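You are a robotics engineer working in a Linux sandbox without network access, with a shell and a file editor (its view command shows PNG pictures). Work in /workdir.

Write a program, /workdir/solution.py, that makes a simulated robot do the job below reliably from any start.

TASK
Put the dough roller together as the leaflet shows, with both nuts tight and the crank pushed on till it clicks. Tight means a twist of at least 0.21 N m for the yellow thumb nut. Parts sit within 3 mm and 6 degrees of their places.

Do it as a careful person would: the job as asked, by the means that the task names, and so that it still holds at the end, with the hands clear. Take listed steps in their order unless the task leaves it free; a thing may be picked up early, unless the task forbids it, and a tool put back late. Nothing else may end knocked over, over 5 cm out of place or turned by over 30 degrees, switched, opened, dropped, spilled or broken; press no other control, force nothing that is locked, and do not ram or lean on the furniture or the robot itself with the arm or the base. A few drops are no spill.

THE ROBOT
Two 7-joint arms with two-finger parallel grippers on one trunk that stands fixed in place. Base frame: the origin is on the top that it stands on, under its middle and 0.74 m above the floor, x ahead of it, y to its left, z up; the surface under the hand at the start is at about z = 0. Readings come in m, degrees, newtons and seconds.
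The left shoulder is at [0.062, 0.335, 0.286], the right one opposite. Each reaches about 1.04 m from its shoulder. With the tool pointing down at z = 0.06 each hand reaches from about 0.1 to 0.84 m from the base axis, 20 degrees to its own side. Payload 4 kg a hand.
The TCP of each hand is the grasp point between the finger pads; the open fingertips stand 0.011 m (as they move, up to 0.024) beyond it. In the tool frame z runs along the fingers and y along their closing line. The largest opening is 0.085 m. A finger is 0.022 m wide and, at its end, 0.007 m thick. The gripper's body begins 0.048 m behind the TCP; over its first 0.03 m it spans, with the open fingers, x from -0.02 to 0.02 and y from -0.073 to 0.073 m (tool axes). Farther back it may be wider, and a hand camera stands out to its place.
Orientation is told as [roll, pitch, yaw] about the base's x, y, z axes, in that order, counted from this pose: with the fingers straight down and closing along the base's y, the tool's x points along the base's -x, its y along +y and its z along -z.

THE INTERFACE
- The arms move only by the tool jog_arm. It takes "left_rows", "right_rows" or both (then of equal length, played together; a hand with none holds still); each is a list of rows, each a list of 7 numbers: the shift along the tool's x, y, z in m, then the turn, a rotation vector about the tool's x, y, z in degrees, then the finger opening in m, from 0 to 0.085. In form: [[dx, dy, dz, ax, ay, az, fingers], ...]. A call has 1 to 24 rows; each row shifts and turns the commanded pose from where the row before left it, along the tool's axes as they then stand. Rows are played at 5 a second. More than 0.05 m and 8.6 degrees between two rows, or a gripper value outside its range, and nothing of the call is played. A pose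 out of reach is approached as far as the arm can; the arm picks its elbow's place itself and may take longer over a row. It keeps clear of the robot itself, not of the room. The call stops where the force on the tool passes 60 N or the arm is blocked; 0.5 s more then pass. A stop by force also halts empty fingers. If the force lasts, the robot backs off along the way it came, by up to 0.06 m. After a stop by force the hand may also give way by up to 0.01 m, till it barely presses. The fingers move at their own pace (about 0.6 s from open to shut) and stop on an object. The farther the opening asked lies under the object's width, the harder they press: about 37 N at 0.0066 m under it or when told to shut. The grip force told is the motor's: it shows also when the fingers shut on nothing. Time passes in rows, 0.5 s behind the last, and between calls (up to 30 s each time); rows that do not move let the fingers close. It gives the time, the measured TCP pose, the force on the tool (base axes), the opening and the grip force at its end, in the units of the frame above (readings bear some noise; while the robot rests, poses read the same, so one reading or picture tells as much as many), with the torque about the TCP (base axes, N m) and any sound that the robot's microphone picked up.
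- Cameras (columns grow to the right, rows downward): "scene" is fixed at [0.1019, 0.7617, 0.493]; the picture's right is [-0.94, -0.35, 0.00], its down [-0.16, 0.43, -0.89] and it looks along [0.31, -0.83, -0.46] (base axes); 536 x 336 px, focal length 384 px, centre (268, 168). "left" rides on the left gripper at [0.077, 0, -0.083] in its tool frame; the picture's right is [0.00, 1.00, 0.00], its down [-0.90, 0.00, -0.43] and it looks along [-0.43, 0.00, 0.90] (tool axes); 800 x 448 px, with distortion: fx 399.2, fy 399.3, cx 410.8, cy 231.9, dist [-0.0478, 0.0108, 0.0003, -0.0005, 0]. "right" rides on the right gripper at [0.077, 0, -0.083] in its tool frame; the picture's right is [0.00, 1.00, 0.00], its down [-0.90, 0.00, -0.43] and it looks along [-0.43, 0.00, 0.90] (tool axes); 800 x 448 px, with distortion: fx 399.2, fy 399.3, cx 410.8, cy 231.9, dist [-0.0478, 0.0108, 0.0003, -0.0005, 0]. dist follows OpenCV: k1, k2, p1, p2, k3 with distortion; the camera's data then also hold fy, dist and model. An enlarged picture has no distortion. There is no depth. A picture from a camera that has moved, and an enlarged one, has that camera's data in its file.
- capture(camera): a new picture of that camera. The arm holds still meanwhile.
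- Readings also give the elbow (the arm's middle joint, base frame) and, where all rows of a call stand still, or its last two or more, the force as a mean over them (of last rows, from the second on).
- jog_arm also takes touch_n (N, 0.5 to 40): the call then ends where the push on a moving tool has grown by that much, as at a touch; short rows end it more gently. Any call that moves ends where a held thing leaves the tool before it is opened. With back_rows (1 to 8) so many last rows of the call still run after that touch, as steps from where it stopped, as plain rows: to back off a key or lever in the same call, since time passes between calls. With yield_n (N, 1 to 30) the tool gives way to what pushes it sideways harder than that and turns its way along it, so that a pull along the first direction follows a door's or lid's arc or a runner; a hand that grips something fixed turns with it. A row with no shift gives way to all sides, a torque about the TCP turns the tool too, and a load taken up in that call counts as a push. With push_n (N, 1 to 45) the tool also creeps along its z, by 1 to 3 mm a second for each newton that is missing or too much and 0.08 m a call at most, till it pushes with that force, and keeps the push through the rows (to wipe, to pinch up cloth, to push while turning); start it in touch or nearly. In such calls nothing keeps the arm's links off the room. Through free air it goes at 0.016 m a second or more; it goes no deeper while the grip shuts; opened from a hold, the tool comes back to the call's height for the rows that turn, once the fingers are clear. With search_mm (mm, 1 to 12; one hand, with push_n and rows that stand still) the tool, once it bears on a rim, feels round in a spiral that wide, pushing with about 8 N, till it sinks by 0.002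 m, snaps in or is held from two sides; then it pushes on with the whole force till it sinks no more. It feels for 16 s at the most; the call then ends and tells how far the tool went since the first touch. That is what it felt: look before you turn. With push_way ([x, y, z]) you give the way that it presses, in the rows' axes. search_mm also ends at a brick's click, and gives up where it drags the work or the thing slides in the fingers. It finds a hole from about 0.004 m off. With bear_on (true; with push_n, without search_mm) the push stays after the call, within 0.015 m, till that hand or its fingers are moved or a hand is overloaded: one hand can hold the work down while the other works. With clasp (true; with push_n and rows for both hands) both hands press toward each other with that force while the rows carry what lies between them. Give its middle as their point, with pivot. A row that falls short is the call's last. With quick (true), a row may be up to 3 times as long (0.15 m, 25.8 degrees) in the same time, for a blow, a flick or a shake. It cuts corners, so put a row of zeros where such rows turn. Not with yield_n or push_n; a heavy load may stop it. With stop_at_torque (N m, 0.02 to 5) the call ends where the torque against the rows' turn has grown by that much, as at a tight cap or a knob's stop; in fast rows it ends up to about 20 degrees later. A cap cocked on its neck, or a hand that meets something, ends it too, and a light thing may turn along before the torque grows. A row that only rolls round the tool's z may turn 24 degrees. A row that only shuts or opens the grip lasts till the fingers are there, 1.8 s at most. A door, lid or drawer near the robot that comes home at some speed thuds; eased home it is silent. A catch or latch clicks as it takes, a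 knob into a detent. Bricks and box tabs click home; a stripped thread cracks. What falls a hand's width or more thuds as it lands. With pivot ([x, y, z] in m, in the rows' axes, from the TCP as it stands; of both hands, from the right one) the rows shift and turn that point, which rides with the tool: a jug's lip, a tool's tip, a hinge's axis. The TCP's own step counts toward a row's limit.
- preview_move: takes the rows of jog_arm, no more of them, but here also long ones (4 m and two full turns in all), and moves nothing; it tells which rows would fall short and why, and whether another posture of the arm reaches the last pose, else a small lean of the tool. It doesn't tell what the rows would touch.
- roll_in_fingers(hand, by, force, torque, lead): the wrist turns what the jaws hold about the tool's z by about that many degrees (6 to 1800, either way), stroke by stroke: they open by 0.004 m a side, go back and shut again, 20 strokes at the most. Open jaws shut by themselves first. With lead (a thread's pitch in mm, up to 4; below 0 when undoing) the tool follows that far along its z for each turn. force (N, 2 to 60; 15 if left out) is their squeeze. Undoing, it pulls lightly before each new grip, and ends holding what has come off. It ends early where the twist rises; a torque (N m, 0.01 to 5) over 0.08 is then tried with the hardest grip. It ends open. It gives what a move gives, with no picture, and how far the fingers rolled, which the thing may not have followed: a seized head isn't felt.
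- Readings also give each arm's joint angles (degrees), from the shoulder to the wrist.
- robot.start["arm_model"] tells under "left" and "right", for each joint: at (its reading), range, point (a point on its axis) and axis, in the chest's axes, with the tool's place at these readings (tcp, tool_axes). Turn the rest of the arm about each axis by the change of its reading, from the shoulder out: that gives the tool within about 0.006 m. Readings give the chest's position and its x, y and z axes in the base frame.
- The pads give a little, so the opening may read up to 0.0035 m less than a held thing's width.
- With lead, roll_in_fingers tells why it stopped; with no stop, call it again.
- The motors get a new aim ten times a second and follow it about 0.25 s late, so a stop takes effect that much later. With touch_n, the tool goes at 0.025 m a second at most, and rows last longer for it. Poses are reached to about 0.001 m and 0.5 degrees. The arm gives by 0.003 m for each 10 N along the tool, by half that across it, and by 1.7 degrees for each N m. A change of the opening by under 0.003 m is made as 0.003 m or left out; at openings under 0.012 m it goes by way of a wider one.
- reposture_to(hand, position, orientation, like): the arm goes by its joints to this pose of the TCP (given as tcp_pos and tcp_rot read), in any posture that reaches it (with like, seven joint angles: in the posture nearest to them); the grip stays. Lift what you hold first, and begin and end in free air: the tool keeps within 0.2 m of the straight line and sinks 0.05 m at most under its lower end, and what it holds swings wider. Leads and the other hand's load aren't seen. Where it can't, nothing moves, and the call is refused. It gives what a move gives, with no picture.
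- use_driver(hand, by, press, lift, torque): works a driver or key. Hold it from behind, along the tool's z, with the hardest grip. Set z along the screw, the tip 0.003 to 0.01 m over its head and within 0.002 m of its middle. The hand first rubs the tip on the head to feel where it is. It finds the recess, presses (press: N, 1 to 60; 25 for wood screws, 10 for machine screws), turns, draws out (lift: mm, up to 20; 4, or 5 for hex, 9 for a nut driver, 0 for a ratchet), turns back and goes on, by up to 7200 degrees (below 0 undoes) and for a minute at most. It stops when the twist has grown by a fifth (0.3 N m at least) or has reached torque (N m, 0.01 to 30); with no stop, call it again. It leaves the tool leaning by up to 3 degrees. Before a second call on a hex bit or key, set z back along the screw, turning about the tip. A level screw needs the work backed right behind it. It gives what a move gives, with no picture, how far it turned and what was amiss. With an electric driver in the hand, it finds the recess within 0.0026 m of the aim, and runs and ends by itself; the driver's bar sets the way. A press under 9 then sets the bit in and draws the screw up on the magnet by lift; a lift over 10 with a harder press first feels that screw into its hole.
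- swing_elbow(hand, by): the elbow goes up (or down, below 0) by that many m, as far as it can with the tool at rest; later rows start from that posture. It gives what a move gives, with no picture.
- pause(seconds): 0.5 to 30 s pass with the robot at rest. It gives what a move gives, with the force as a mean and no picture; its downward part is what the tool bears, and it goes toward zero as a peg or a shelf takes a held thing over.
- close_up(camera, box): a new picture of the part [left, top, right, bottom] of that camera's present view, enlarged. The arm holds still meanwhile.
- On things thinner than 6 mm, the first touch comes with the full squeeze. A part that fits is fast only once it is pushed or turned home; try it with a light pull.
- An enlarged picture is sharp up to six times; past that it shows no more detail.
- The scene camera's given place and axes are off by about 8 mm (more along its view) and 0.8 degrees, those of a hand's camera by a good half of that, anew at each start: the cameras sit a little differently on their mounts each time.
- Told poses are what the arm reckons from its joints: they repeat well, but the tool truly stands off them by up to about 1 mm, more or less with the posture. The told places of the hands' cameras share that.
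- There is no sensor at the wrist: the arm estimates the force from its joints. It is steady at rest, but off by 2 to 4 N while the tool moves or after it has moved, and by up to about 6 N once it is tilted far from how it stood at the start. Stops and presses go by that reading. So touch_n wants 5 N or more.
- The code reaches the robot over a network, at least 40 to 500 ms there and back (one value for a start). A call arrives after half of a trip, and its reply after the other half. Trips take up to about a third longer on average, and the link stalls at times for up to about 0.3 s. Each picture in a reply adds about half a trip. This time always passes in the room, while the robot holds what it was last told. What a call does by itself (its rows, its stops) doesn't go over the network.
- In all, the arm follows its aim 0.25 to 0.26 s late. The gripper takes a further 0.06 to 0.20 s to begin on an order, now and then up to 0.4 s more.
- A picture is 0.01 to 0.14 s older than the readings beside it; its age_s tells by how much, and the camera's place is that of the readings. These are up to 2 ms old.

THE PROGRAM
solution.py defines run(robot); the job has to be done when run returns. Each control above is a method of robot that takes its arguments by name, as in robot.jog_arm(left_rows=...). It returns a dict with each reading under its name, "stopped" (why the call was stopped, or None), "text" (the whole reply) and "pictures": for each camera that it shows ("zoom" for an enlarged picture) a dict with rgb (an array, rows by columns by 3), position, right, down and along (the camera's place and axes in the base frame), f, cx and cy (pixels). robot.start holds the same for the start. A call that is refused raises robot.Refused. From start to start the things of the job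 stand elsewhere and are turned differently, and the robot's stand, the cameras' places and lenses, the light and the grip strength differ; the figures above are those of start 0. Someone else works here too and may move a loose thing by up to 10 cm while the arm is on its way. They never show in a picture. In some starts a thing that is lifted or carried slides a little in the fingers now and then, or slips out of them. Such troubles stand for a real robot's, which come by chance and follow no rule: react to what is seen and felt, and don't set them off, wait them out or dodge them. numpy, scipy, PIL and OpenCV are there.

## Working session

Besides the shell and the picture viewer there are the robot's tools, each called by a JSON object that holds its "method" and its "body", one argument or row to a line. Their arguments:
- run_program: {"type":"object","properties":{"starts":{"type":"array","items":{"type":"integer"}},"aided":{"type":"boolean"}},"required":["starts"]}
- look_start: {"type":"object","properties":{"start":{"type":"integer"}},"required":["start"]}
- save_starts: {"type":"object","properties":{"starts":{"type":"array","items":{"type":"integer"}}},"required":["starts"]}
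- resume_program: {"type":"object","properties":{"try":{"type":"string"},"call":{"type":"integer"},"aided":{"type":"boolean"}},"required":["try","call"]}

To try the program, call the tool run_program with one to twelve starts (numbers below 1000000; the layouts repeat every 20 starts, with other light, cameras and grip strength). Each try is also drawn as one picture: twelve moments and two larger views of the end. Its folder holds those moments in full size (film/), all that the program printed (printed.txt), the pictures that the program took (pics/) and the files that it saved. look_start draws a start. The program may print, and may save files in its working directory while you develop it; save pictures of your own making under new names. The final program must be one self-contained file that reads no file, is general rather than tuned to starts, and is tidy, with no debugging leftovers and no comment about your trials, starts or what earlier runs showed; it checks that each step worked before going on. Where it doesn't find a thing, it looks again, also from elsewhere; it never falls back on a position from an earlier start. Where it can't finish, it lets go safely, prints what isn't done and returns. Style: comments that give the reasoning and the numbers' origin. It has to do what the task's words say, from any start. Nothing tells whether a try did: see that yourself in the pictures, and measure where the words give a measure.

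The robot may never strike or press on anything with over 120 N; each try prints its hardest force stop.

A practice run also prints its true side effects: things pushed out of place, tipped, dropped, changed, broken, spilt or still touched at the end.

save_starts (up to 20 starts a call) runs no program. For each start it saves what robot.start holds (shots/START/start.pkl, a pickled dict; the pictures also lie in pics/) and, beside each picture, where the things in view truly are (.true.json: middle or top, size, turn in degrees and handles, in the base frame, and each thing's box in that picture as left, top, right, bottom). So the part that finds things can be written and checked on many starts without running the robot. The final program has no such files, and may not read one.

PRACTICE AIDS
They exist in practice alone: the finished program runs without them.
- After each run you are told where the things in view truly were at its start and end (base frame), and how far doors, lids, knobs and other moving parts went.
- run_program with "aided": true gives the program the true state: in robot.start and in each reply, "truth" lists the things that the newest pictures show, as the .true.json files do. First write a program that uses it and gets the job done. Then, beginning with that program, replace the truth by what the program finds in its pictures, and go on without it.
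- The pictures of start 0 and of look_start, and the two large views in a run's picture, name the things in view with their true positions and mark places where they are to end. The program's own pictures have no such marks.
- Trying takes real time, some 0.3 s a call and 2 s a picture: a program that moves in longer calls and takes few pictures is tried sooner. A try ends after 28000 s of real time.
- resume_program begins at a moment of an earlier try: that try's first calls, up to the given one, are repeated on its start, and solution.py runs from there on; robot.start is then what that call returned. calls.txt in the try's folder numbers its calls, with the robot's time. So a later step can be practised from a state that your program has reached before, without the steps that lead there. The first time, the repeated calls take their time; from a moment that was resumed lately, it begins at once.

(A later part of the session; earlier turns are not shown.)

```bash
cd /workdir && wc -l src/* && cat src/b_parts.py
```

```text
   186 src/a_geom.py
   261 src/b_parts.py
   281 src/c_view.py
   236 src/d_arm.py
   261 src/e_find.py
   171 src/f_cell.py
   222 src/g_survey.py
   167 src/h_plan.py
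   386 src/i_hand.py
    63 src/j_job.py
  2234 total


# ---------------------------------------------------------------- the kit
# Sizes are in mm, measured on enlarged pictures of the parts. The frame's origin is under the middle of its foot;
# its x points away from the feed table's brackets and its -y to the crank's side.

SLOT_X, SLOT_Y = 20.0, 75.4
FOOT_TOP, SILL, POST_TOP, STUD_TOP = 14.0, 50.0, 150.0, 168.5
STUDS = [(SLOT_X - 21.6, SLOT_Y), (SLOT_X + 21.6, -SLOT_Y)]
PEG_X, PEG_Y, BRACKET_TOP, PEG_TOP = -60.4, 40.2, 89.5, 95.5
WHITE_HEIGHT, RED_HEIGHT, BLUE_HEIGHT = 26.6, 42.8, 29.1
PLATE_THICK, HANDLE_TOP, COLLAR_FACE, SHAFT_END = 7.0, 29.0, -104.5, -119.4
CRANK_ARM, HUB_LENGTH, CRANK_SEAT = 49.7, 25.0, -103.5


def frame_shape():
    solids = [box((-80, 80), (-92, 92), (1, FOOT_TOP), 1.5, 'green')]
    for side, stud in zip((1, -1), STUDS):
        post, bracket = (side * (SLOT_Y - 7), side * (SLOT_Y + 7)), (side * (PEG_Y - 6), side * (PEG_Y + 6))
        solids += [box((SLOT_X - 29.7, SLOT_X + 29.7), post, (10, SILL), 1.2, 'green'),
                   box((SLOT_X - 29.7, SLOT_X - 13.6), post, (SILL - 2, POST_TOP), 1.2, 'green'),
                   box((SLOT_X + 13.6, SLOT_X + 29.7), post, (SILL - 2, POST_TOP), 1.2, 'green'),
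                   lathe(2, (*stud, 0), [(POST_TOP, 4), (STUD_TOP - 2.6, 4), (STUD_TOP, 2.85)], 'steel'),
                   box((-70.3, -52.4), bracket, (10, BRACKET_TOP), 1.2, 'green'),
                   box((-70.3, -22.2), bracket, (BRACKET_TOP - 12, BRACKET_TOP), 1.2, 'green'),
                   lathe(2, (PEG_X, side * PEG_Y, 0), [(BRACKET_TOP, 4), (PEG_TOP - 2.1, 4), (PEG_TOP, 2.4)], 'steel')]
    return Shape(solids)


def block_shape(height, notch_below, notch_above, shade):
    """A core that slides between two posts, with a flange on either face and notches for the shafts."""
    solids = []
    for half, ys in ((18, (7.8, 11.7)), (18, (-11.7, -7.8)), (13, (-7.8, 7.8))):
        corners = [(half, 2), (half, height - 2), (half - 2, height), (half - 2, 0)]
        corners += [(8.4, height), (3.5, height - 6.5)] if notch_above else [(0, height)]
        corners += [(8.4, 0), (3.5, 6.5)] if notch_below else [(0, 0)]
        solids += [slab([(side * x, z) for x, z in corners], ys, 0, shade) for side in (1, -1)]
        solids.append(box((-3.5, 3.5), ys, (6.5 * notch_below, height - 6.5 * notch_above), 0, shade))
    return Shape(solids)


def roller_shape(shade, long_stub):
    def turned(profile, shade='steel'):
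        return lathe(1, (0, 0, 0), profile, shade)

    solids = [turned([(-62.2, 18), (-60.2, 20), (60.2, 20), (62.2, 18)], shade), turned([(62.2, 6), (89, 6)]),
              turned([(-62.2, 6), (-100 if long_stub else -89, 6)])]
    if long_stub:
        solids += [turned([(-100, 9), (COLLAR_FACE, 9)]),
                   turned([(COLLAR_FACE, 6), (SHAFT_END + 2.8, 6), (SHAFT_END, 4)])]
    # A steel end face mirrors the table, so its rim shows more clearly than its outline.
    return Shape(solids, [(1, side, (0, side * 62.2, 0), 18) for side in (1, -1)])


FRAME = frame_shape()
# The plate's rim mirrors the table, so only its top face shows an outline.
PLATE_SHAPE = Shape([box((-31, 31), (-87.5, 87.5), (PLATE_THICK - 0.3, PLATE_THICK), 0, 'steel'),
                     box((-6.3, 6.3), (-27.4, 27.4), (PLATE_THICK, PLATE_THICK + 3), 0, 'dark'),
                     box((-6.8, 6.8), (-27.5, 27.5), (PLATE_THICK - 1.5, HANDLE_TOP), 1.5, 'dark')],
                    [(2, 1, (x - SLOT_X, y, PLATE_THICK), 5.1) for x, y in STUDS])
NUT_SHAPE = Shape([lathe(2, (0, 0, 0), [(7, 14.5), (18, 14.5)], 'yellow'),
                   lathe(2, (0, 0, 0), [(0, 9), (7, 9)], 'yellow')],
                  [(2, 1, (0, 0, 18), 4.4), (2, -1, (0, 0, 0), 4.4)])
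FEED_SHAPE = Shape([box((-34, 34), (-62, 62), (0, 6), 0, 'white')]
                   + [box((-34, 28), (side * 56, side * 62), (5, 26), 0.5, 'white') for side in (1, -1)],
                   [(2, face, (-18.1, side * PEG_Y, 3 + 3 * face), 4.85) for side in (1, -1) for face in (1, -1)])
# The crank's origin is in the mouth of its hub, which opens toward +y; its arm points along -z.
CRANK_SHAPE = Shape([lathe(1, (0, 0, 0), [(0, 12), (-HUB_LENGTH, 12)], 'steel'),
                     box((-6.5, 6.5), (-HUB_LENGTH, -18), (-55.6, 0), 0.5, 'steel'),
                     lathe(1, (0, 0, -CRANK_ARM), [(-25, 8.9), (-31, 11.6), (-65, 11.6), (-71, 8.9)], 'dark')],
                    [(1, 1, (0, 0, 0), 8.2)])
# The stand on which the rollers wait, 40 mm either side of its middle.
REST_AXIS = 33.5
ROLLER_REST = Shape([box((-70, 70), (side * 66, side * 85), (0, 22), 0, 'wood') for side in (1, -1)]
                    + [box((side * 56, side * 70), (-85, 85), (0, 12), 0, 'wood') for side in (1, -1)]
                    + [box((x - 14, x + 14), (y - 5, y + 5), (0, 36), 0, 'wood') for x in (40, -40) for y in (75, -75)])
# The leaflet's stand is a wedge; its origin is the middle of the sheet's lower edge, and its z runs up the sheet.
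LEAFLET_LEAN = 28
LEAFLET = Shape([slab([(0, 0), (0, 300), (170, 90)], (-210, 210))])


def fingertip(opening):
    """How far the fingertips stand beyond the TCP: the fingers swing on links of 57.5 mm, 37 mm out when open."""
    return np.sqrt(0.0575 ** 2 - (opening / 2 - 0.0057) ** 2) - 0.0331


# A way to hold a part: the tool's pose in the part's axes, and the part's width between the pads.
Grip = collections.namedtuple('Grip', 'pose width')


def pinches(point, closing, width, beyond, angles=(0,), approach=(0, 0, -1)):
    """Grips across a point, with the fingertips that far beyond it, swung by these angles about the closing line."""
    grips = []
    for angle, flip in itertools.product(angles, (0, 180)):
        pose = shift(*np.multiply(point, MM))
        pose[:3, :3] = np.column_stack([np.cross(closing, approach), closing, approach])
        pose = pose @ turn(y=angle) @ turn(z=flip) @ shift(z=beyond * MM - fingertip(width * MM))
        grips.append(Grip(pose, width * MM))
    return grips


def standing(shape, pose):
    """The pose raised or lowered till the shape touches the table."""
    return raised(pose, -apply(pose, shape.corners)[:, 2].min())


def lying(shape, *turns):
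    """Poses of the shape on the table, turned by each of these rotation vectors."""
    return [standing(shape, turn(*vector)) for vector in turns]


def tipped(shape, pose, axis, angle):
    """The standing pose tipped on to an edge; None unless it would rock back even from half as far again."""
    middle = shift(*apply(pose, shape.middle))
    poses = [standing(shape, middle @ turn(*axis * angle * share) @ inv(middle) @ pose) for share in (1, 1.4, 1.5)]
    return poses[0] if apply(poses[2], shape.middle)[2] >= apply(poses[1], shape.middle)[2] else None


class Kind:
    """One sort of part.

    rests: the ways it can lie on the table, from the handiest on; twins: turns that leave it looking the same;
    round_about: the axis about which any turn does so; grips: those it can be mounted with; spare_grips: those that
    serve to turn it over or move it."""

    def __init__(self, name, shape, rests, twins, grips, spare_grips=(), round_about=None):
        self.name, self.shape, self.rests, self.round_about = name, shape, rests, round_about
        self.twins = [np.eye(4)] + list(twins)
        self.grips, self.spare_grips = list(grips), list(spare_grips)
        # The shade that most of it has.
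        self.shade = shape.shades[np.prod(shape.box_halves, axis=1).argmax()]
        cells = [np.linspace(-half, half, int(half.max() / 0.01) + 2) + middle
                 for middle, half in zip(shape.box_middles, shape.box_halves)]
        spots = np.vstack([list(itertools.product(*cell.T)) for cell in cells])
        spots = spots[np.unique(np.round(spots / 0.012), axis=0, return_index=True)[1]]
        self.balls = np.column_stack([spots, np.zeros(len(spots))])

    def offset(self, pose, other):
        """How far (m) and by how much (degrees) two poses differ, leaving out turns that change nothing."""
        distance = np.linalg.norm(apply(pose, self.shape.middle) - apply(other, self.shape.middle))
        if self.round_about is None:
            return distance, min(np.linalg.norm(rotvec(inv(pose @ twin) @ other)) for twin in self.twins)
        axis = self.round_about
        return distance, min(angle_between((pose @ twin)[:3, axis], other[:3, axis]) for twin in self.twins)

    def same(self, pose, other, metres, degrees):
        distance, angle = self.offset(pose, other)
        return distance < metres and angle < degrees

    def rank(self, pose):
        """Which of its rests the pose is nearest to."""
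        return int(np.argmin([min(np.linalg.norm(((pose @ twin)[2] - rest[2]) * [1, 1, 1, 10]) for twin in self.twins)
                              for rest in self.rests]))

    def headings(self, rest):
        """The turns about the vertical worth trying for a part that lies so; long parts need finer steps."""
        upright = tilt_of(rest) < 1
        if upright and self.round_about == 2:
            return [0]
        return range(0, 180 if upright and len(self.twins) > 1 else 360, 15 if self.shape.radius < 0.06 else 8)


class Part:
    """One part, where it is and how well it was seen there; doubtful while it is not sure which way up it lies."""

    def __init__(self, kind, pose, score=0.0, doubtful=False):
        self.kind, self.pose, self.score, self.doubtful = kind, pose, score, doubtful

    @property
    def body(self):
        return self.kind.shape, self.pose

    @property
    def middle(self):
        return apply(self.pose, self.kind.shape.middle)


X, Y, Z = np.eye(3)
LEANS = (0, 10, -10, 20, -20, 30, -30)
ALL_ROUND = range(0, 360, 15)


def block_kind(shade, height, notch_below, notch_above):
    shape = block_shape(height, notch_below, notch_above, shade)
    rests = lying(shape, (0, 0, 0), (0, 90, 0), (90, 0, 0))
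    if notch_below != notch_above:
        rests += lying(shape, (0, 180, 0))
    # Held by its flanges near the top, a block gets deepest into its slot before the hand meets the frame.
    grips = pinches((0, 0, height - 8), Y, 23.4, 7, LEANS)
    middle = (0, 0, height / 2)
    # The shallower of these grips stay above a nut or a plate that lies against the block.
    spare = [grip for closing, width, beyond in ((Y, 23.4, 2), (Y, 23.4, -5), (X, 36, 1), (X, 36, -5))
             for grip in pinches(middle, closing, width, beyond, ALL_ROUND)]
    return Kind(f'{shade} block', shape, rests, [turn(z=180)], grips, spare)


def roller_kind(name, shade, long_stub):
    shape = roller_shape(shade, long_stub)
    return Kind(name, shape, [shift(z=REST_AXIS * MM), *lying(shape, (0, 0, 0))], [] if long_stub else [turn(z=180)],
                pinches((0, 0, 0), X, 40, 10, LEANS), round_about=1)


WHITE = block_kind('white', WHITE_HEIGHT, False, True)
RED = block_kind('red', RED_HEIGHT, True, True)
BLUE = block_kind('blue', BLUE_HEIGHT, True, False)
STEEL = roller_kind('steel roller', 'steel', True)
WOOD = roller_kind('wooden roller', 'wood', False)
ROLLERS = (STEEL, WOOD)
PLATE = Kind('top plate', PLATE_SHAPE, [np.eye(4)], [turn(z=180)], pinches((0, 0, 19), X, 13, 8, LEANS),
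             pinches((0, 0, 19), X, 13, 6, (40, -40, 50, -50)))
AROUND = [(np.cos(angle), np.sin(angle), 0) for angle in np.radians(range(0, 180, 30))]
NUT = Kind('thumb nut', NUT_SHAPE, lying(NUT_SHAPE, (0, 0, 0), (0, 90, 0), (0, 180, 0)),
           [turn(z=angle) for angle in range(30, 360, 30)],
           [grip for closing in AROUND for grip in pinches((0, 0, 12.5), closing, 29.5, 7)],
           [grip for closing in AROUND for z in (12.5, 9) for grip in pinches((0, 0, z), closing, 29.5, 2, ALL_ROUND)],
           round_about=2)
FEED = Kind('feed table', FEED_SHAPE, [np.eye(4)], [],
            [grip for side in (1, -1) for grip in pinches((-6, side * 59, 17), Y, 6, 8, LEANS)])
# The crank is held by its arm's faces, midway between hub and handle: then a pad pushes it on, not just friction.
CRANK = Kind('crank', CRANK_SHAPE, lying(CRANK_SHAPE, (0, -90, 0), (0, 90, 0)), [],
             [grip for up in (1, -1) for grip in pinches((0, -21.5, -25), Y, 7, 5, approach=(-up, 0, 0))],
             [grip for up in (1, -1) for grip in pinches((0, -3.5, 0), Z, 24, 5, LEANS, (-up, 0, 0))])


def at(x, y, z):
    return shift(x * MM, y * MM, z * MM)


# One of the leaflet's steps, in the frame's axes. goals: the poses that count as seated. waypoints: where, in mm from
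# the seat, the part is lined up by eye; the last one lies just outside what guides it home. slide: how many mm it may
# be left to slide down its guides, where the hand cannot follow it all the way.
Step = collections.namedtuple('Step', 'kind goals waypoints slide')
WHITE_TOP = SILL + WHITE_HEIGHT
RED_TOP = WHITE_TOP + RED_HEIGHT
# A shaft of 6 mm radius lies in a notch 6.5 mm deep.
LOWER_AXIS, UPPER_AXIS = WHITE_TOP - 0.5, RED_TOP - 0.5


def from_above(kind, x, y, z, heights, slide=0):
    return Step(kind, [at(x, y, z) @ twin for twin in kind.twins], [(0, 0, height - z) for height in heights], slide)


def block_steps(kind, z):
    """The posts guide a block once it is 10 mm between them."""
    slide = min(POST_TOP - 10 - z, 50)
    return [from_above(kind, SLOT_X, side * SLOT_Y, z, (STUD_TOP + 12, POST_TOP + 4), slide) for side in (1, -1)]


STEPS = [*block_steps(WHITE, SILL),
         from_above(STEEL, SLOT_X, 0, LOWER_AXIS, (STUD_TOP + 35, LOWER_AXIS + 24), 6),
         *block_steps(RED, WHITE_TOP),
         from_above(WOOD, SLOT_X, 0, UPPER_AXIS, (STUD_TOP + 35, UPPER_AXIS + 24), 6),
         *block_steps(BLUE, RED_TOP),
         from_above(PLATE, SLOT_X, 0, POST_TOP, (STUD_TOP + 25, STUD_TOP + 4)),
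         *[from_above(NUT, *stud, POST_TOP + PLATE_THICK, (STUD_TOP + 25, STUD_TOP + 5)) for stud in STUDS],
         # The feed table's far edge ends under the top plate, so it comes in from the near side.
         Step(FEED, [at(PEG_X + 18.1, 0, BRACKET_TOP)],
              [(-25, 0, 95), (-20, 0, 16), (0, 0, PEG_TOP + 4 - BRACKET_TOP)], 0),
         # The crank goes on at any angle.
         Step(CRANK, [at(SLOT_X, CRANK_SEAT, LOWER_AXIS) @ turn(y=angle) for angle in range(-90, 91, 5)],
              [(0, -45, 60), (0, -35, 0), (0, SHAFT_END - CRANK_SEAT - 6, 0)], 0)]
```

```bash
cd /workdir && cat src/f_cell.py src/h_plan.py
```

```text
# ---------------------------------------------------------------- the workplace

# The mast between the arms (mm): its round foot, its neck, its bracket and its pole, which leans back by 12 degrees.
MAST = Shape([*[box((-x, x), (-y, y), (0, 48)) for x, y in ((47, 30), (30, 47), (40, 40))],
              box((-38, 38), (-28, 28), (48, 85)), box((-130, 74), (-27, 27), (84, 108)),
              *[box((-15 - 0.21 * z, 36 - 0.21 * z), (-16, 16), (z, z + 140)) for z in range(108, 800, 140)]])


class Cell:
    """The robot, and what is known of the things around it."""

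    def __init__(self, robot):
        self.robot, self.reading, self.still = robot, robot.start, False
        self.arms = [Arm(self, name) for name in ('left', 'right')]
        self.frame = self.table = None
        self.walls, self.fixtures = [], [(MAST, np.eye(4))]
        self.loose, self.mounted, self.sounds = [], [], []

    def act(self, control, **arguments):
        try:
            self.reading = getattr(self.robot, control)(**arguments)
        except self.robot.Refused as refusal:
            raise Trouble(f'{control} was refused: {refusal}') from refusal
        self.still = False
        if self.reading.get('heard'):
            self.sounds.append(str(self.reading['heard']))
        return self.reading

    def settle(self):
        """The arm creeps for a second after a move, and a picture is older than its readings."""
        if not self.still:
            self.act('pause', seconds=1.2)
            self.still = True

    def other(self, arm):
        return self.arms[arm is self.arms[0]]

    def bodies(self, without=None):
        frame = [] if self.frame is None else [(FRAME, self.frame)]
        return self.fixtures + frame + [part.body for part in self.loose + self.mounted if part is not without]

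    def move_frame(self, pose):
        for part in self.mounted:
            part.pose = levelled(pose) @ inv(self.frame) @ part.pose
        self.frame = levelled(pose)

    def assembly(self):
        """The frame with all that has been mounted, as one shape."""
        added = [Solid(apply(inv(self.frame) @ part.pose, solid.corners) / MM, solid.rounding / MM, solid.shade)
                 for part in self.mounted for solid in part.kind.shape.solids]
        return Shape(FRAME.solids + added)

    def set_table(self, limits):
        """The walls rise where the table ends, on the right and on the far side."""
        self.table = limits
        right, far = limits[0, 1] / MM, limits[1, 0] / MM
        self.walls = [(Shape([box((-1000, 1000), (right - 200, right), (0, 1500)),
                              box((far, far + 200), (-1000, 1000), (0, 1500))]), np.eye(4))]
        for arm in self.arms:
            arm.park_at(max(arm.side * 0.47, limits[0, 1] + 0.14))

    def on_table(self, point, margin=0.015):
        return np.all(point[:2] > self.table[0] + margin) and np.all(point[:2] < self.table[1] - margin)

    def over_foot(self, point):
        return np.all(np.abs(apply(inv(self.frame), point)[:2]) < FRAME.half[:2])

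    def gap(self, arm, joints, bodies, others, opening=None, tool=None):
        """How far the arm at these joints keeps from the bodies, from the other arm's balls and from itself."""
        near, far, hand = arm.balls(joints, opening, tool)
        # The links' outlines are known less well than the hand's, hence 10 mm more for them.
        links = np.vstack([near, far]) + [0, 0, 0, 0.01]
        whole = np.vstack([links, hand])
        return min(gap_to_bodies(whole, bodies + self.walls), gap_to_balls(whole, others) - 0.01,
                   gap_to_balls(hand, near) - 0.01, (far[:, 2] - far[:, 3]).min() - 0.01)

    def passing_gap(self, arm, joints, bodies, others):
        """The gap of the arm and its load on their way, the table included, and where the tool is then."""
        tool = arm.chain(joints)[2]
        near, _, hand = arm.balls(joints, tool=tool)
        gap = min(self.gap(arm, joints, bodies, others), (hand[:, 2] - hand[:, 3]).min())
        if arm.load:
            load = placed(tool @ arm.held, arm.load.kind.balls)
            gap = min(gap, gap_to_bodies(load, bodies + self.walls), gap_to_balls(load, np.vstack([others, near])),
                      load[:, 2].min())
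        return gap, tool[:3, 3]

    @staticmethod
    def detours(arm, start, goal):
        """Postures to go round things by: over either end, and drawn in high above the table between them."""
        stops = [arm.solve(arm.park)]
        for end in (start, goal):
            stops += [arm.solve(raised(arm.chain(end)[2], by)) for by in (0.04, 0.1, 0.2, 0.3)]
            stops.append(end - arm.senses * [0, 10, 0, 0, 0, 0, 0])
        drawn_in = ((0.45, 0.32), (0.3, 0.32), (0.35, 0.45), (0.17, 0.42))
        for share, (reach, z) in itertools.product((0, 0.5, 1), drawn_in):
            between = start + share * (goal - start)
            bearing = turn(z=between[0] * arm.senses[0])
            stop = arm.solve(shift(*arm.shoulder[:2], z) @ bearing @ shift(reach) @ turn(z=180) @ TOOL_DOWN)
            if stop is not None:
                stops += [np.append(stop[:6], between[6]), np.append(stop[:4], between[4:])]
        return [stop for stop in stops if stop is not None]

    def route(self, arm, target):
        """The postures by which the arm best gets through free air to the target, or None."""
        if (goal := arm.solve(target)) is None:
            return None
        bodies, others = self.bodies(), self.other(arm).outline_balls()
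        stops = np.array([arm.joints, goal, *self.detours(arm, arm.joints, goal)])
        places = [arm.chain(joints)[2][:3, 3] for joints in stops]
        ends = [self.passing_gap(arm, joints, bodies, others) for joints in stops[:2]]

        def free(joints, margin):
            # Near an end that is tighter than the margin, the way may be as tight.
            gap, place = self.passing_gap(arm, joints, bodies, others)
            allowed = [at_end - 0.003 + 4 * margin * np.linalg.norm(place - end) for at_end, end in ends]
            return gap >= min(margin, *allowed) and off_singular(joints) > min(8, off_singular(stops[0]) - 1)

        @functools.cache
        def clear(first, second, margin):
            turns = np.abs(stops[second] - stops[first])
            way = np.linspace(stops[first], stops[second], int(turns[:6].max() / 2 + turns[6] / 12) + 2)
            return all(free(joints, margin) for offset in range(4) for joints in way[offset::4])

        # 30 mm leave room for a load that hangs askew; less is taken only where there is no other way.
        for margin in (0.03, 0.018, 0.008):
            # A swing takes two seconds, and one more for each 20 degrees; the tool's way counts too, so that it stays
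            # short and low. Legs are checked as they come up.
            costs = 2 + cdist(stops, stops, 'chebyshev') / 20 + cdist(places, places) / 0.05
            while (following := dijkstra(costs, indices=1, return_predecessors=True)[1])[0] >= 0:
                path = [0]
                while path[-1] != 1:
                    path.append(following[path[-1]])
                legs = sorted(map(sorted, itertools.pairwise(path)))
                if (leg := next((leg for leg in legs if not clear(*leg, margin)), None)) is None:
                    return stops[path[1:]]
                costs[leg, leg[::-1]] = 0
        return None

    def reach(self, arm, target):
        """Bring the hand to the target if there is a way; tells whether there was."""
        if (stops := self.route(arm, target)) is None:
            return False
        for joints in stops:
            if np.abs(joints - arm.joints).max() > 3:
                arm.swing(joints)
        if np.linalg.norm(arm.pose[:3, 3] - target[:3, 3]) > 0.003:
            arm.line(target)
        return True

    def travel(self, arm, target):
        if not self.reach(arm, target):
            raise Trouble(f'no clear way for the {arm.name} hand')

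    def send_home(self, arm):
        if np.linalg.norm(arm.pose[:3, 3] - arm.park[:3, 3]) > 0.02:
            self.travel(arm, arm.park)

    def take_turn(self, arm):
        """One arm works at a time; the other waits at its side."""
        self.send_home(self.other(arm))

    def unfold(self):
        """From any starting posture to the parking places, above the 0.27 m of the leaflet."""
        for arm in self.arms:
            arm.line(raised(arm.pose, max(0.39 - arm.pose[2, 3], 0)))
        # The hand that is farther out to its side goes first, so that it is out of the other's way.
        for arm in sorted(self.arms, key=lambda arm: -arm.side * arm.pose[1, 3]):
            arm.reposture(arm.park, arm.solve(arm.park))


# ---------------------------------------------------------------- choosing a hand and a grip

# How to take a part: clearance is how far the fingers open beyond it on either side.
Take = collections.namedtuple('Take', 'cost arm part grip clearance')
# Where to bring it: to a goal in the frame, to be let go that high above it; or else to a pose on the table.
Plan = collections.namedtuple('Plan', 'cost take goal slide table_pose')
# How high the hand stays above a part to look at it, and how far each finger opens to let one go.
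HOVER, RELEASE = 0.07, 0.004


def points_down(tool):
    """Whether the hand can work on the table so. Its closing line must be about level, or it would push things away."""
    return tool[2, 2] < -0.45 and abs(tool[2, 1]) < 0.15


def cheapest(choices):
    return min(filter(None, choices), key=lambda choice: choice.cost, default=None)


class Planner:
    """Rates the ways to do one step, as things stand. A cost of 1 is about as bad as a lean of 25 degrees."""

    def __init__(self, cell, step, failures):
        self.cell, self.step, self.failures = cell, step, failures
        # The other arm waits at its parking place meanwhile.
        self.others = {cell.other(arm): np.vstack(arm.balls(arm.solve(arm.park), WIDE)) for arm in cell.arms}
        self.seatings, self.onwards = {}, {}

    def gap(self, arm, tool, opening, bodies):
        """How far the arm keeps from everything with its tool there; -1 where that is out of reach."""
        joints = arm.solve(tool)
        return -1.0 if joints is None else self.cell.gap(arm, joints, bodies, self.others[arm], opening, tool)

    @staticmethod
    def posture_cost(arm, tool):
        """An upright hand near its shoulder is placed most exactly, and joints at their limits cannot correct."""
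        joints = arm.solve(tool)
        room = np.minimum(joints - arm.LOWEST, arm.HIGHEST - joints).min()
        return (tilt_of(tool) / 25) ** 2 + max(12 - room, 0) / 6 + np.linalg.norm(tool[:2, 3] - arm.shoulder[:2])

    def take(self, arm, part, pose, grip):
        """How to take the part, or set it down, at that pose on the table; None where it can't be done."""
        tool = pose @ grip.pose
        if not points_down(tool) or arm.solve(tool) is None:
            return None
        hand, bodies, takes = placed(tool, hand_balls(round(grip.width / MM))), self.cell.bodies(part), []
        if (hand[:, 2] - hand[:, 3]).min() < 1.5 * MM:
            return None
        for clearance in (0.010, 0.005):
            gap, opening = 0.1, min(grip.width + 2 * clearance, WIDE)
            for height in (0, 0.025, 0.05, HOVER + 0.01):
                gap = min(gap, self.gap(arm, raised(tool, height), opening, bodies)) if gap > 0.003 else gap
            if gap > 0.003:
                cost = self.posture_cost(arm, tool) + max(0.015 - gap, 0) / 0.004 + (0.010 - clearance) / 0.005
                takes.append(Take(cost + 3 * self.failures[arm, id(grip)], arm, part, grip, clearance))
            if not -0.008 < gap < 0.015:
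                break
        return cheapest(takes)

    def seating(self, arm, grip):
        """The best (cost, goal, slide) for a part that is held so, or None."""
        if (arm, id(grip)) not in self.seatings:
            rated = [found for goal in self.step.goals if (found := self.rate_goal(arm, grip, goal))]
            self.seatings[arm, id(grip)] = min(rated, key=lambda found: found[0], default=None)
        return self.seatings[arm, id(grip)]

    def rate_goal(self, arm, grip, goal):
        frame, bodies = self.cell.frame, self.cell.bodies()
        tools = [frame @ at(*waypoint) @ goal @ grip.pose for waypoint in self.step.waypoints]
        gap = min(self.gap(arm, tool, grip.width, bodies) for tool in tools)
        for slide in np.arange(0, self.step.slide + 1, 2) * MM if gap > 0.003 else ():
            tool = raised(frame @ goal @ grip.pose, slide)
            if min(self.gap(arm, tool, grip.width + spare, bodies) for spare in (2 * RELEASE, 0)) > 0.0025:
                return self.posture_cost(arm, tool) + slide / 0.015 + max(0.010 - gap, 0) / 0.004, goal, slide
        return None

    def direct(self, part, pose):
        """The best way to take the part from that pose straight to its seat, or None."""
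        plans = []
        for arm, grip in itertools.product(self.cell.arms, part.kind.grips):
            if (take := self.take(arm, part, pose, grip)) and (seating := self.seating(arm, grip)):
                plans.append(Plan(take.cost + seating[0], take, *seating[1:], None))
        return cheapest(plans)

    def free_spots(self, arm, part):
        """Places with room for the part and an open hand: at a handy distance from the shoulder, and at a greater
        one, where the hand can also lean back."""
        grid = np.array([(x, y, 0.02) for x in np.arange(0.12, 0.52, 0.02) for y in np.arange(-0.6, 0.61, 0.02)])
        grid = grid[[self.cell.on_table(point, 0.16) for point in grid]]
        room = np.min([shape.distance(pose, grid) for shape, pose in self.cell.bodies(part)], axis=0)
        room -= part.kind.shape.radius
        reach = np.linalg.norm(grid[:, :2] - arm.shoulder[:2], axis=1)
        way, spots = np.linalg.norm(grid - part.middle, axis=1), []
        for wanted in (0.38, 0.38, 0.48, 0.58, 0.58):
            merit = np.minimum(room, 0.08) - 0.3 * np.abs(reach - wanted) - 0.03 * way
            if room.max() > 0.01:
                spots.append(grid[np.where(room > 0.01, merit, -1).argmax(), :2])
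                room[np.linalg.norm(grid[:, :2] - spots[-1], axis=1) < 0.07] = 0
        return spots

    def layings(self, take, rest):
        """(cost, pose, pose once settled) of the ways to set the part down in the open, on that rest.

        The wrist can seldom turn a part by a full quarter turn; the last of it is left to the part's weight."""
        arm, part, shape = take.arm, take.part, take.part.kind.shape
        rest = shift(*-apply(rest, shape.middle)[:2]) @ rest
        tool = rest @ take.grip.pose
        tips = [(tip, pose) for tip in (0, 12, -12, 24, -24)
                if (pose := tipped(shape, rest, tool[:3, 1], tip)) is not None
                and (tip == 0 or tilt_of(pose @ take.grip.pose) < tilt_of(tool) > 35)]
        places = [shift(*spot) @ turn(z=yaw) for spot in self.free_spots(arm, part) for yaw in range(0, 360, 30)]
        return [(down.cost + abs(tip) / 6, place @ pose, place @ rest) for place in places for tip, pose in tips
                if (down := self.take(arm, part, place @ pose, take.grip))]

    def onward(self, part, pose):
        """Roughly what it will cost to go on from that pose: to the seat, or by a turn to a better rest."""
        kind, key = part.kind, (part, pose.tobytes())
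        if key not in self.onwards:
            if kind in ROLLERS or kind.rank(pose) == 0:
                costs = [plan.cost for plan in [self.direct(part, pose)] if plan]
            else:
                turns = [(grip, rest @ grip.pose) for grip in kind.spare_grips for rest in kind.rests[:kind.rank(pose)]]
                costs = [10 + take.cost + (tilt_of(tool) / 25) ** 2 for grip, tool in turns if points_down(tool)
                         for arm in self.cell.arms if (take := self.take(arm, part, pose, grip))]
            self.onwards[key] = min(costs, default=np.inf)
        return self.onwards[key]

    def via_table(self, part, ranks):
        """The best way to set the part down on the first of these rests that it can be turned to."""
        kind, plans = part.kind, []
        takes = [take for arm, grip in itertools.product(self.cell.arms, kind.grips + kind.spare_grips)
                 if (take := self.take(arm, part, part.pose, grip))]
        for rank in ranks:
            for take in sorted(takes, key=lambda take: take.cost):
                if plans and take.cost > cheapest(plans).take.cost + 3:
                    break
                layings = self.layings(take, kind.rests[-1 if kind in ROLLERS else rank])
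                for cost, pose, settled in sorted(layings, key=lambda laying: laying[0])[:20]:
                    if kind is self.step.kind:
                        cost += self.onward(part, settled)
                    if cost < np.inf:
                        plans.append(Plan(take.cost + cost, take, None, 0.0, pose))
            if plans:
                break
        return cheapest(plans)

    def handier(self, part):
        """Set it down where it can be taken to its seat, or at least turn it to a better rest."""
        return self.via_table(part, range(max(part.kind.rank(part.pose), 1)))

    def aside(self, part, wanted):
        """Make room: move a wanted part, or one beside it, into the open as it lies."""
        distance = min(gap_to_bodies(placed(part.pose, part.kind.balls), [other.body]) for other in wanted)
        if distance < 0.06 and (plan := self.via_table(part, [part.kind.rank(part.pose)])):
            return plan._replace(cost=plan.take.cost + max(distance, 0) / 0.01 + 5 * self.failures[part.kind])
        return None

    def best(self, parts):
        if not parts:
            raise Hopeless(f'the {self.step.kind.name} is nowhere to be seen')
        plan = (cheapest(self.direct(part, part.pose) for part in parts) or cheapest(map(self.handier, parts))
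                or cheapest(self.aside(part, parts) for part in self.cell.loose))
        if plan is None:
            raise Hopeless(f'no hand can take the {self.step.kind.name} as it lies')
        return plan
```

```bash
cd /workdir && cat src/g_survey.py src/j_job.py
```

```text
# ---------------------------------------------------------------- keeping track of the things

KIT = collections.Counter(step.kind for step in STEPS)


def overlapping(part, other):
    """Two parts cannot be in one place: true where either reaches 3 mm into the other's boxes, seen from above."""
    def reaches(a, b):
        points = apply(a.pose, a.kind.balls[:, :3])
        points[:, 2] += b.middle[2] - a.middle[2]
        return b.kind.shape.distance(b.pose, np.vstack([points, [*a.middle[:2], b.middle[2]]])).min() < -3 * MM

    return np.linalg.norm(part.middle[:2] - other.middle[:2]) < 0.015 or reaches(part, other) or reaches(other, part)


class Survey:
    """Finds the frame and the parts, and keeps the list of loose parts up to date."""

    def __init__(self, cell):
        self.cell = cell
        # Kinds of which a part has fallen or gone missing, and so may lie any way up.
        self.upset = set()
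        # For each kind: where a part of it last went out of sight, and where one seemed to lie but did not.
        self.last_seen, self.mirages = {}, collections.defaultdict(list)

    def look_from(self, arm, poses, points=None):
        """Pictures from those of the poses that the arm can get to."""
        for pose in poses:
            joints = arm.solve(pose)
            if joints is not None:
                self.cell.take_turn(arm)
                gap = self.cell.gap(arm, joints, self.cell.bodies(), self.cell.other(arm).outline_balls())
                if gap > 0.015 and self.cell.reach(arm, pose):
                    yield arm.look(points)

    def begin(self):
        cell = self.cell
        cell.unfold()
        # Two pictures from half a metre cover an arm's half of the table, from the arm's foot to the far wall.
        views = {}
        for arm in cell.arms:
            y = arm.side * 0.25
            poses = [vantage([0.40, y, 0], 0.55, 180, 90), vantage([0.12, y, 0], 0.52, 180, 70)]
            views[arm] = list(self.look_from(arm, poses))
            arm.table_hue = table_hue(views[arm])
            for view in views[arm]:
                view.table_hue = arm.table_hue
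        limits = table_limits(sum(views.values(), []))
        # Toward the robot the floor has the table's colour; the table ends with the mast's foot.
        limits[0, 0] = -0.08
        cell.set_table(limits)
        leaflet = None
        for arm, y in zip(itertools.cycle(cell.arms[::-1]), (0, 0, -0.12, 0.12)):
            for view in self.look_from(arm, [vantage([0.42, y, 0], 0.5, 180, 82)]):
                views[arm].append(view)
                cell.frame = find_frame(view) if cell.frame is None else cell.frame
                leaflet = find_leaflet(view) if leaflet is None else leaflet
            if cell.frame is not None and leaflet is not None:
                break
        else:
            raise Trouble('the frame or the leaflet is not to be seen')
        cell.fixtures.append((LEAFLET, leaflet))
        for arm in cell.arms[::-1]:
            self.calibrate(arm)
            for view in views[arm]:
                view.correct(arm.optics)
        views = sum(views.values(), [])
        # Any strip of the leaflet that its model leaves uncovered could pass for a white block.
        cell.fixtures[-1] = LEAFLET, fit(views, LEAFLET, leaflet, spread(6, 0, 0, 1.5), 12)[0]
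        self.notice(views)
        self.search(list(KIT))
        rollers = [part.pose for part in cell.loose if part.kind in ROLLERS and part.kind.rank(part.pose) == 0]
        if len(rollers) == 2:
            middle = (rollers[0][:2, 3] + rollers[1][:2, 3]) / 2
            cell.fixtures.append((ROLLER_REST, shift(*middle) @ turn(z=heading(rollers[0]))))

    def calibrate(self, arm):
        """Look at the frame from all round: that shows how the camera truly sits on the hand."""
        cell = self.cell
        bearing = np.degrees(np.arctan2(*(cell.frame[:3, 3] - arm.shoulder)[1::-1]))
        poses = [vantage(apply(cell.frame, [0.01, 0, 0.12]), 0.3, bearing + azimuth, elevation)
                 for azimuth, elevation in ((90, 64.5), (180, 64.5), (180, 90), (180, 52), (270, 64.5))]
        views = list(self.look_from(arm, poses, apply(cell.frame, FRAME.corners)))
        fits = [(view, *fit([view], FRAME, cell.frame, spread(10, 8, 1, 1), 16)) for view in views]
        fits = [(view, pose) for view, pose, quality in fits if quality > 0.5]
        if len(fits) < 3:
            raise Trouble(f'the {arm.name} camera does not see the frame well')
        arm.optics, place, _ = calibrate([view for view, _ in fits], FRAME, [pose for _, pose in fits])
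        cell.move_frame(place)

    def check_frame(self):
        """Find the frame anew, in case it has been moved."""
        cell = self.cell
        poses = [vantage(cell.frame[:3, 3], 0.5, azimuth, 80) for azimuth in (180, 120, 240)]
        for arm in cell.arms[::-1]:
            for view in self.look_from(arm, poses):
                if (pose := find_frame(view, cell.assembly())) is not None:
                    return cell.move_frame(pose)
        raise Trouble('the frame is not to be seen')

    def missing(self, kind):
        cell = self.cell
        known = cell.loose + cell.mounted + [arm.load for arm in cell.arms if arm.load]
        return KIT[kind] - sum(part.kind is kind for part in known)

    def notice(self, views, target=None):
        """Check the loose parts that these pictures should show, and take up those that are new in them.

        The target is checked even if the fingers hide most of it."""
        cell, confirmed = self.cell, []
        for part in list(cell.loose):
            evidences = [Evidence(view, part.kind.shade, cell.bodies(part)) for view in views if view.faces(*part.body)]
            if any(evidence.shows(*part.body, 0.33 if part is target else 0.6) for evidence in evidences):
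                if confirms(sighting := rejudged(evidences, part.kind, part.pose)):
                    confirmed.append(part)
                    # A poor glimpse must not spoil what a better picture has shown.
                    if part is target or sighting.score > part.score - 0.1:
                        part.pose, part.score = sighting.pose, sighting.score
                else:
                    cell.loose.remove(part)
                    if part is target or not part.doubtful:
                        self.lose_sight(part.kind, part.middle)
        found = [sighting for kind in KIT if self.missing(kind) or any(part.kind is kind for part in cell.loose)
                 for sighting in self.sight(views, kind, functools.partial(self.believable, kind))]
        for score, _, kind, pose in sorted(found, key=lambda sighting: -sighting.score):
            new = Part(kind, pose, score, kind in self.upset)
            if any(overlapping(new, part) for part in cell.loose):
                continue
            if not self.missing(kind):
                # One more than the kit has: then one that is out of sight has been moved here, by 10 cm at the most.
                moved = [part for part in cell.loose if part.kind is kind and part not in confirmed
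                         and np.linalg.norm(part.middle - new.middle) < 0.12]
                if score < 0.5 or not moved:
                    continue
                cell.loose.remove(moved[0])
            cell.loose.append(new)
            confirmed.append(new)

    def lose_sight(self, kind, place):
        """A part that vanishes once has most likely been moved; from the second time on, its sightings are doubted."""
        if kind in self.last_seen:
            self.upset.add(kind)
        self.last_seen[kind] = place

    def believable(self, kind, spot):
        """On the table, and not where a close look has twice shown nothing."""
        strikes = sum(np.linalg.norm((spot - mirage)[:2]) < 0.03 for mirage in self.mirages[kind])
        return self.cell.on_table(spot) and strikes < 2

    def still_there(self, view, part):
        evidence = Evidence(view, part.kind.shade, self.cell.bodies(part))
        if not evidence.shows(*part.body):
            return True
        sighting = rejudged([evidence], part.kind, part.pose)
        return confirms(sighting) and part.kind.same(sighting.pose, part.pose, 0.004, 6)

    def sight(self, views, kind, wanted):
        cell = self.cell
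        if kind not in self.upset:
            return sightings(views, cell.bodies(), kind, kind.rests[:1], wanted)
        on_foot = [raised(rest, FOOT_TOP * MM) for rest in kind.rests]
        return (sightings(views, cell.bodies(), kind, kind.rests, wanted)
                + sightings(views, cell.bodies(), kind, on_foot, lambda spot: wanted(spot) and cell.over_foot(spot)))

    def examine(self, part):
        """Settle which way up a part lies, with enlarged pictures from three sides."""
        cell, kind, middle, radius = self.cell, part.kind, part.middle, part.kind.shape.radius
        poses = [vantage(middle, 0.22 + radius, azimuth, 58) for azimuth in (180, 90, 270, 135, 225, 45, 315, 0)]
        views = []
        for arm in sorted(cell.arms, key=lambda arm: -arm.side * middle[1]):
            views += itertools.islice(self.look_from(arm, poses, cube(middle, radius + 0.015)), 3 - len(views))
        cell.loose.remove(part)
        self.upset.add(kind)
        if found := self.sight(views, kind, lambda spot: np.linalg.norm((spot - middle)[:2]) < radius + 0.02):
            best = best_of(found)
            if kind in ROLLERS:
                best = slanted([Evidence(view, kind.shade, cell.bodies()) for view in views], best)
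            cell.loose.append(Part(kind, best.pose, best.score))
        else:
            self.mirages[kind].append(middle)

    def parts(self, kind):
        """The loose parts of a kind, after a search for any that is missing."""
        self.mirages.clear()
        for _ in range(12):
            self.search([kind], self.last_seen.get(kind))
            doubtful = [part for part in self.cell.loose if part.kind is kind and part.doubtful]
            for part in doubtful:
                self.examine(part)
            if not doubtful or not self.missing(kind):
                break
        return [part for part in self.cell.loose if part.kind is kind]

    def search(self, kinds, near=None):
        """Look closer, place after place, till no part of these kinds is missing."""
        cell = self.cell
        stations = []
        for arm in cell.arms:
            side = arm.side
            # Round the arm's foot and by the mast first: they hide most from above.
            for (x, y), azimuth, elevation in (((0.08, 0.5), 120, 62), ((0.08, 0.03), 215, 65), ((0.1, 0.2), 250, 70),
                                               ((0.25, 0.1), 180, 80), ((0.25, 0.42), 180, 80),
                                               ((0.45, 0.1), 180, 80), ((0.45, 0.42), 180, 80)):
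                spot = np.array([x, side * y, 0])
                stations.append((arm, spot, vantage(spot, 0.42, side * azimuth, elevation)))
        if near is not None:
            stations = [(arm, near, vantage(near * [1, 1, 0], 0.33, azimuth, 75)) for azimuth in (180, 110, 250)
                        for arm in cell.arms if arm.side * near[1] > -0.15] + stations
            stations.sort(key=lambda station: np.linalg.norm(station[1] - near))
        for afresh in (False, True):
            if afresh and any(map(self.missing, kinds)):
                # It may lie another way up, or have been taken for something else: so all is surveyed anew.
                self.upset.update(filter(self.missing, kinds))
                cell.loose.clear()
                kinds = list(KIT)
            for arm, _, pose in stations:
                if not any(map(self.missing, kinds)):
                    return
                for view in self.look_from(arm, [pose]):
                    self.notice([view])


# ---------------------------------------------------------------- the job

TRIES = 12
# A picture that shows next to nothing can make a fit break down; that is met like any other trouble.
TROUBLES = (Trouble, ValueError, cv2.error)


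def mount(survey, step):
    """Do one step of the leaflet, starting afresh after each trouble."""
    cell, failures, handling = survey.cell, collections.Counter(), None
    for _ in range(TRIES):
        try:
            if handling:
                # A part that has been lost is first looked for where the hand was.
                survey.last_seen[handling.kind] = handling.arm.pose[:3, 3]
                if handling.recover():
                    return
            handling = None
            plan = Planner(cell, step, failures).best(survey.parts(step.kind))
            handling = {NUT: Screwing, CRANK: Cranking}.get(step.kind, Handling)(survey, step, plan)
            if handling.carry_out():
                return
            failures[handling.kind] += 1
            handling = None
        except Hopeless:
            raise
        except TROUBLES as trouble:
            print(f'Trouble: {trouble}.')
            if handling:
                failures[handling.arm, id(handling.grip)] += 0.2 if isinstance(trouble, Moved) else 1
    if not (handling and handling.recover()):
        raise Trouble(f'the {step.kind.name} could not be mounted')


def clear_hands(cell):
    """Park both arms. A part that could not be put anywhere is first lowered till it rests on something."""
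    for arm in cell.arms:
        try:
            if arm.load:
                above = arm.pose
                arm.feel(raised(above, -above[2, 3]), 7)
                arm.load = None
                arm.set_opening(arm.opening + 2 * RELEASE)
                arm.line(above, 0.012)
            cell.send_home(arm)
        except Trouble as trouble:
            print(f'Trouble: {trouble}.')


def run(robot):
    cell, done = Cell(robot), 0
    try:
        survey = Survey(cell)
        survey.begin()
        for step in STEPS:
            mount(survey, step)
            done += 1
        print('The dough roller is put together.')
    except TROUBLES as trouble:
        print(f'Stopped: {trouble}. Not mounted:', ', '.join(step.kind.name for step in STEPS[done:]))
    clear_hands(cell)
```

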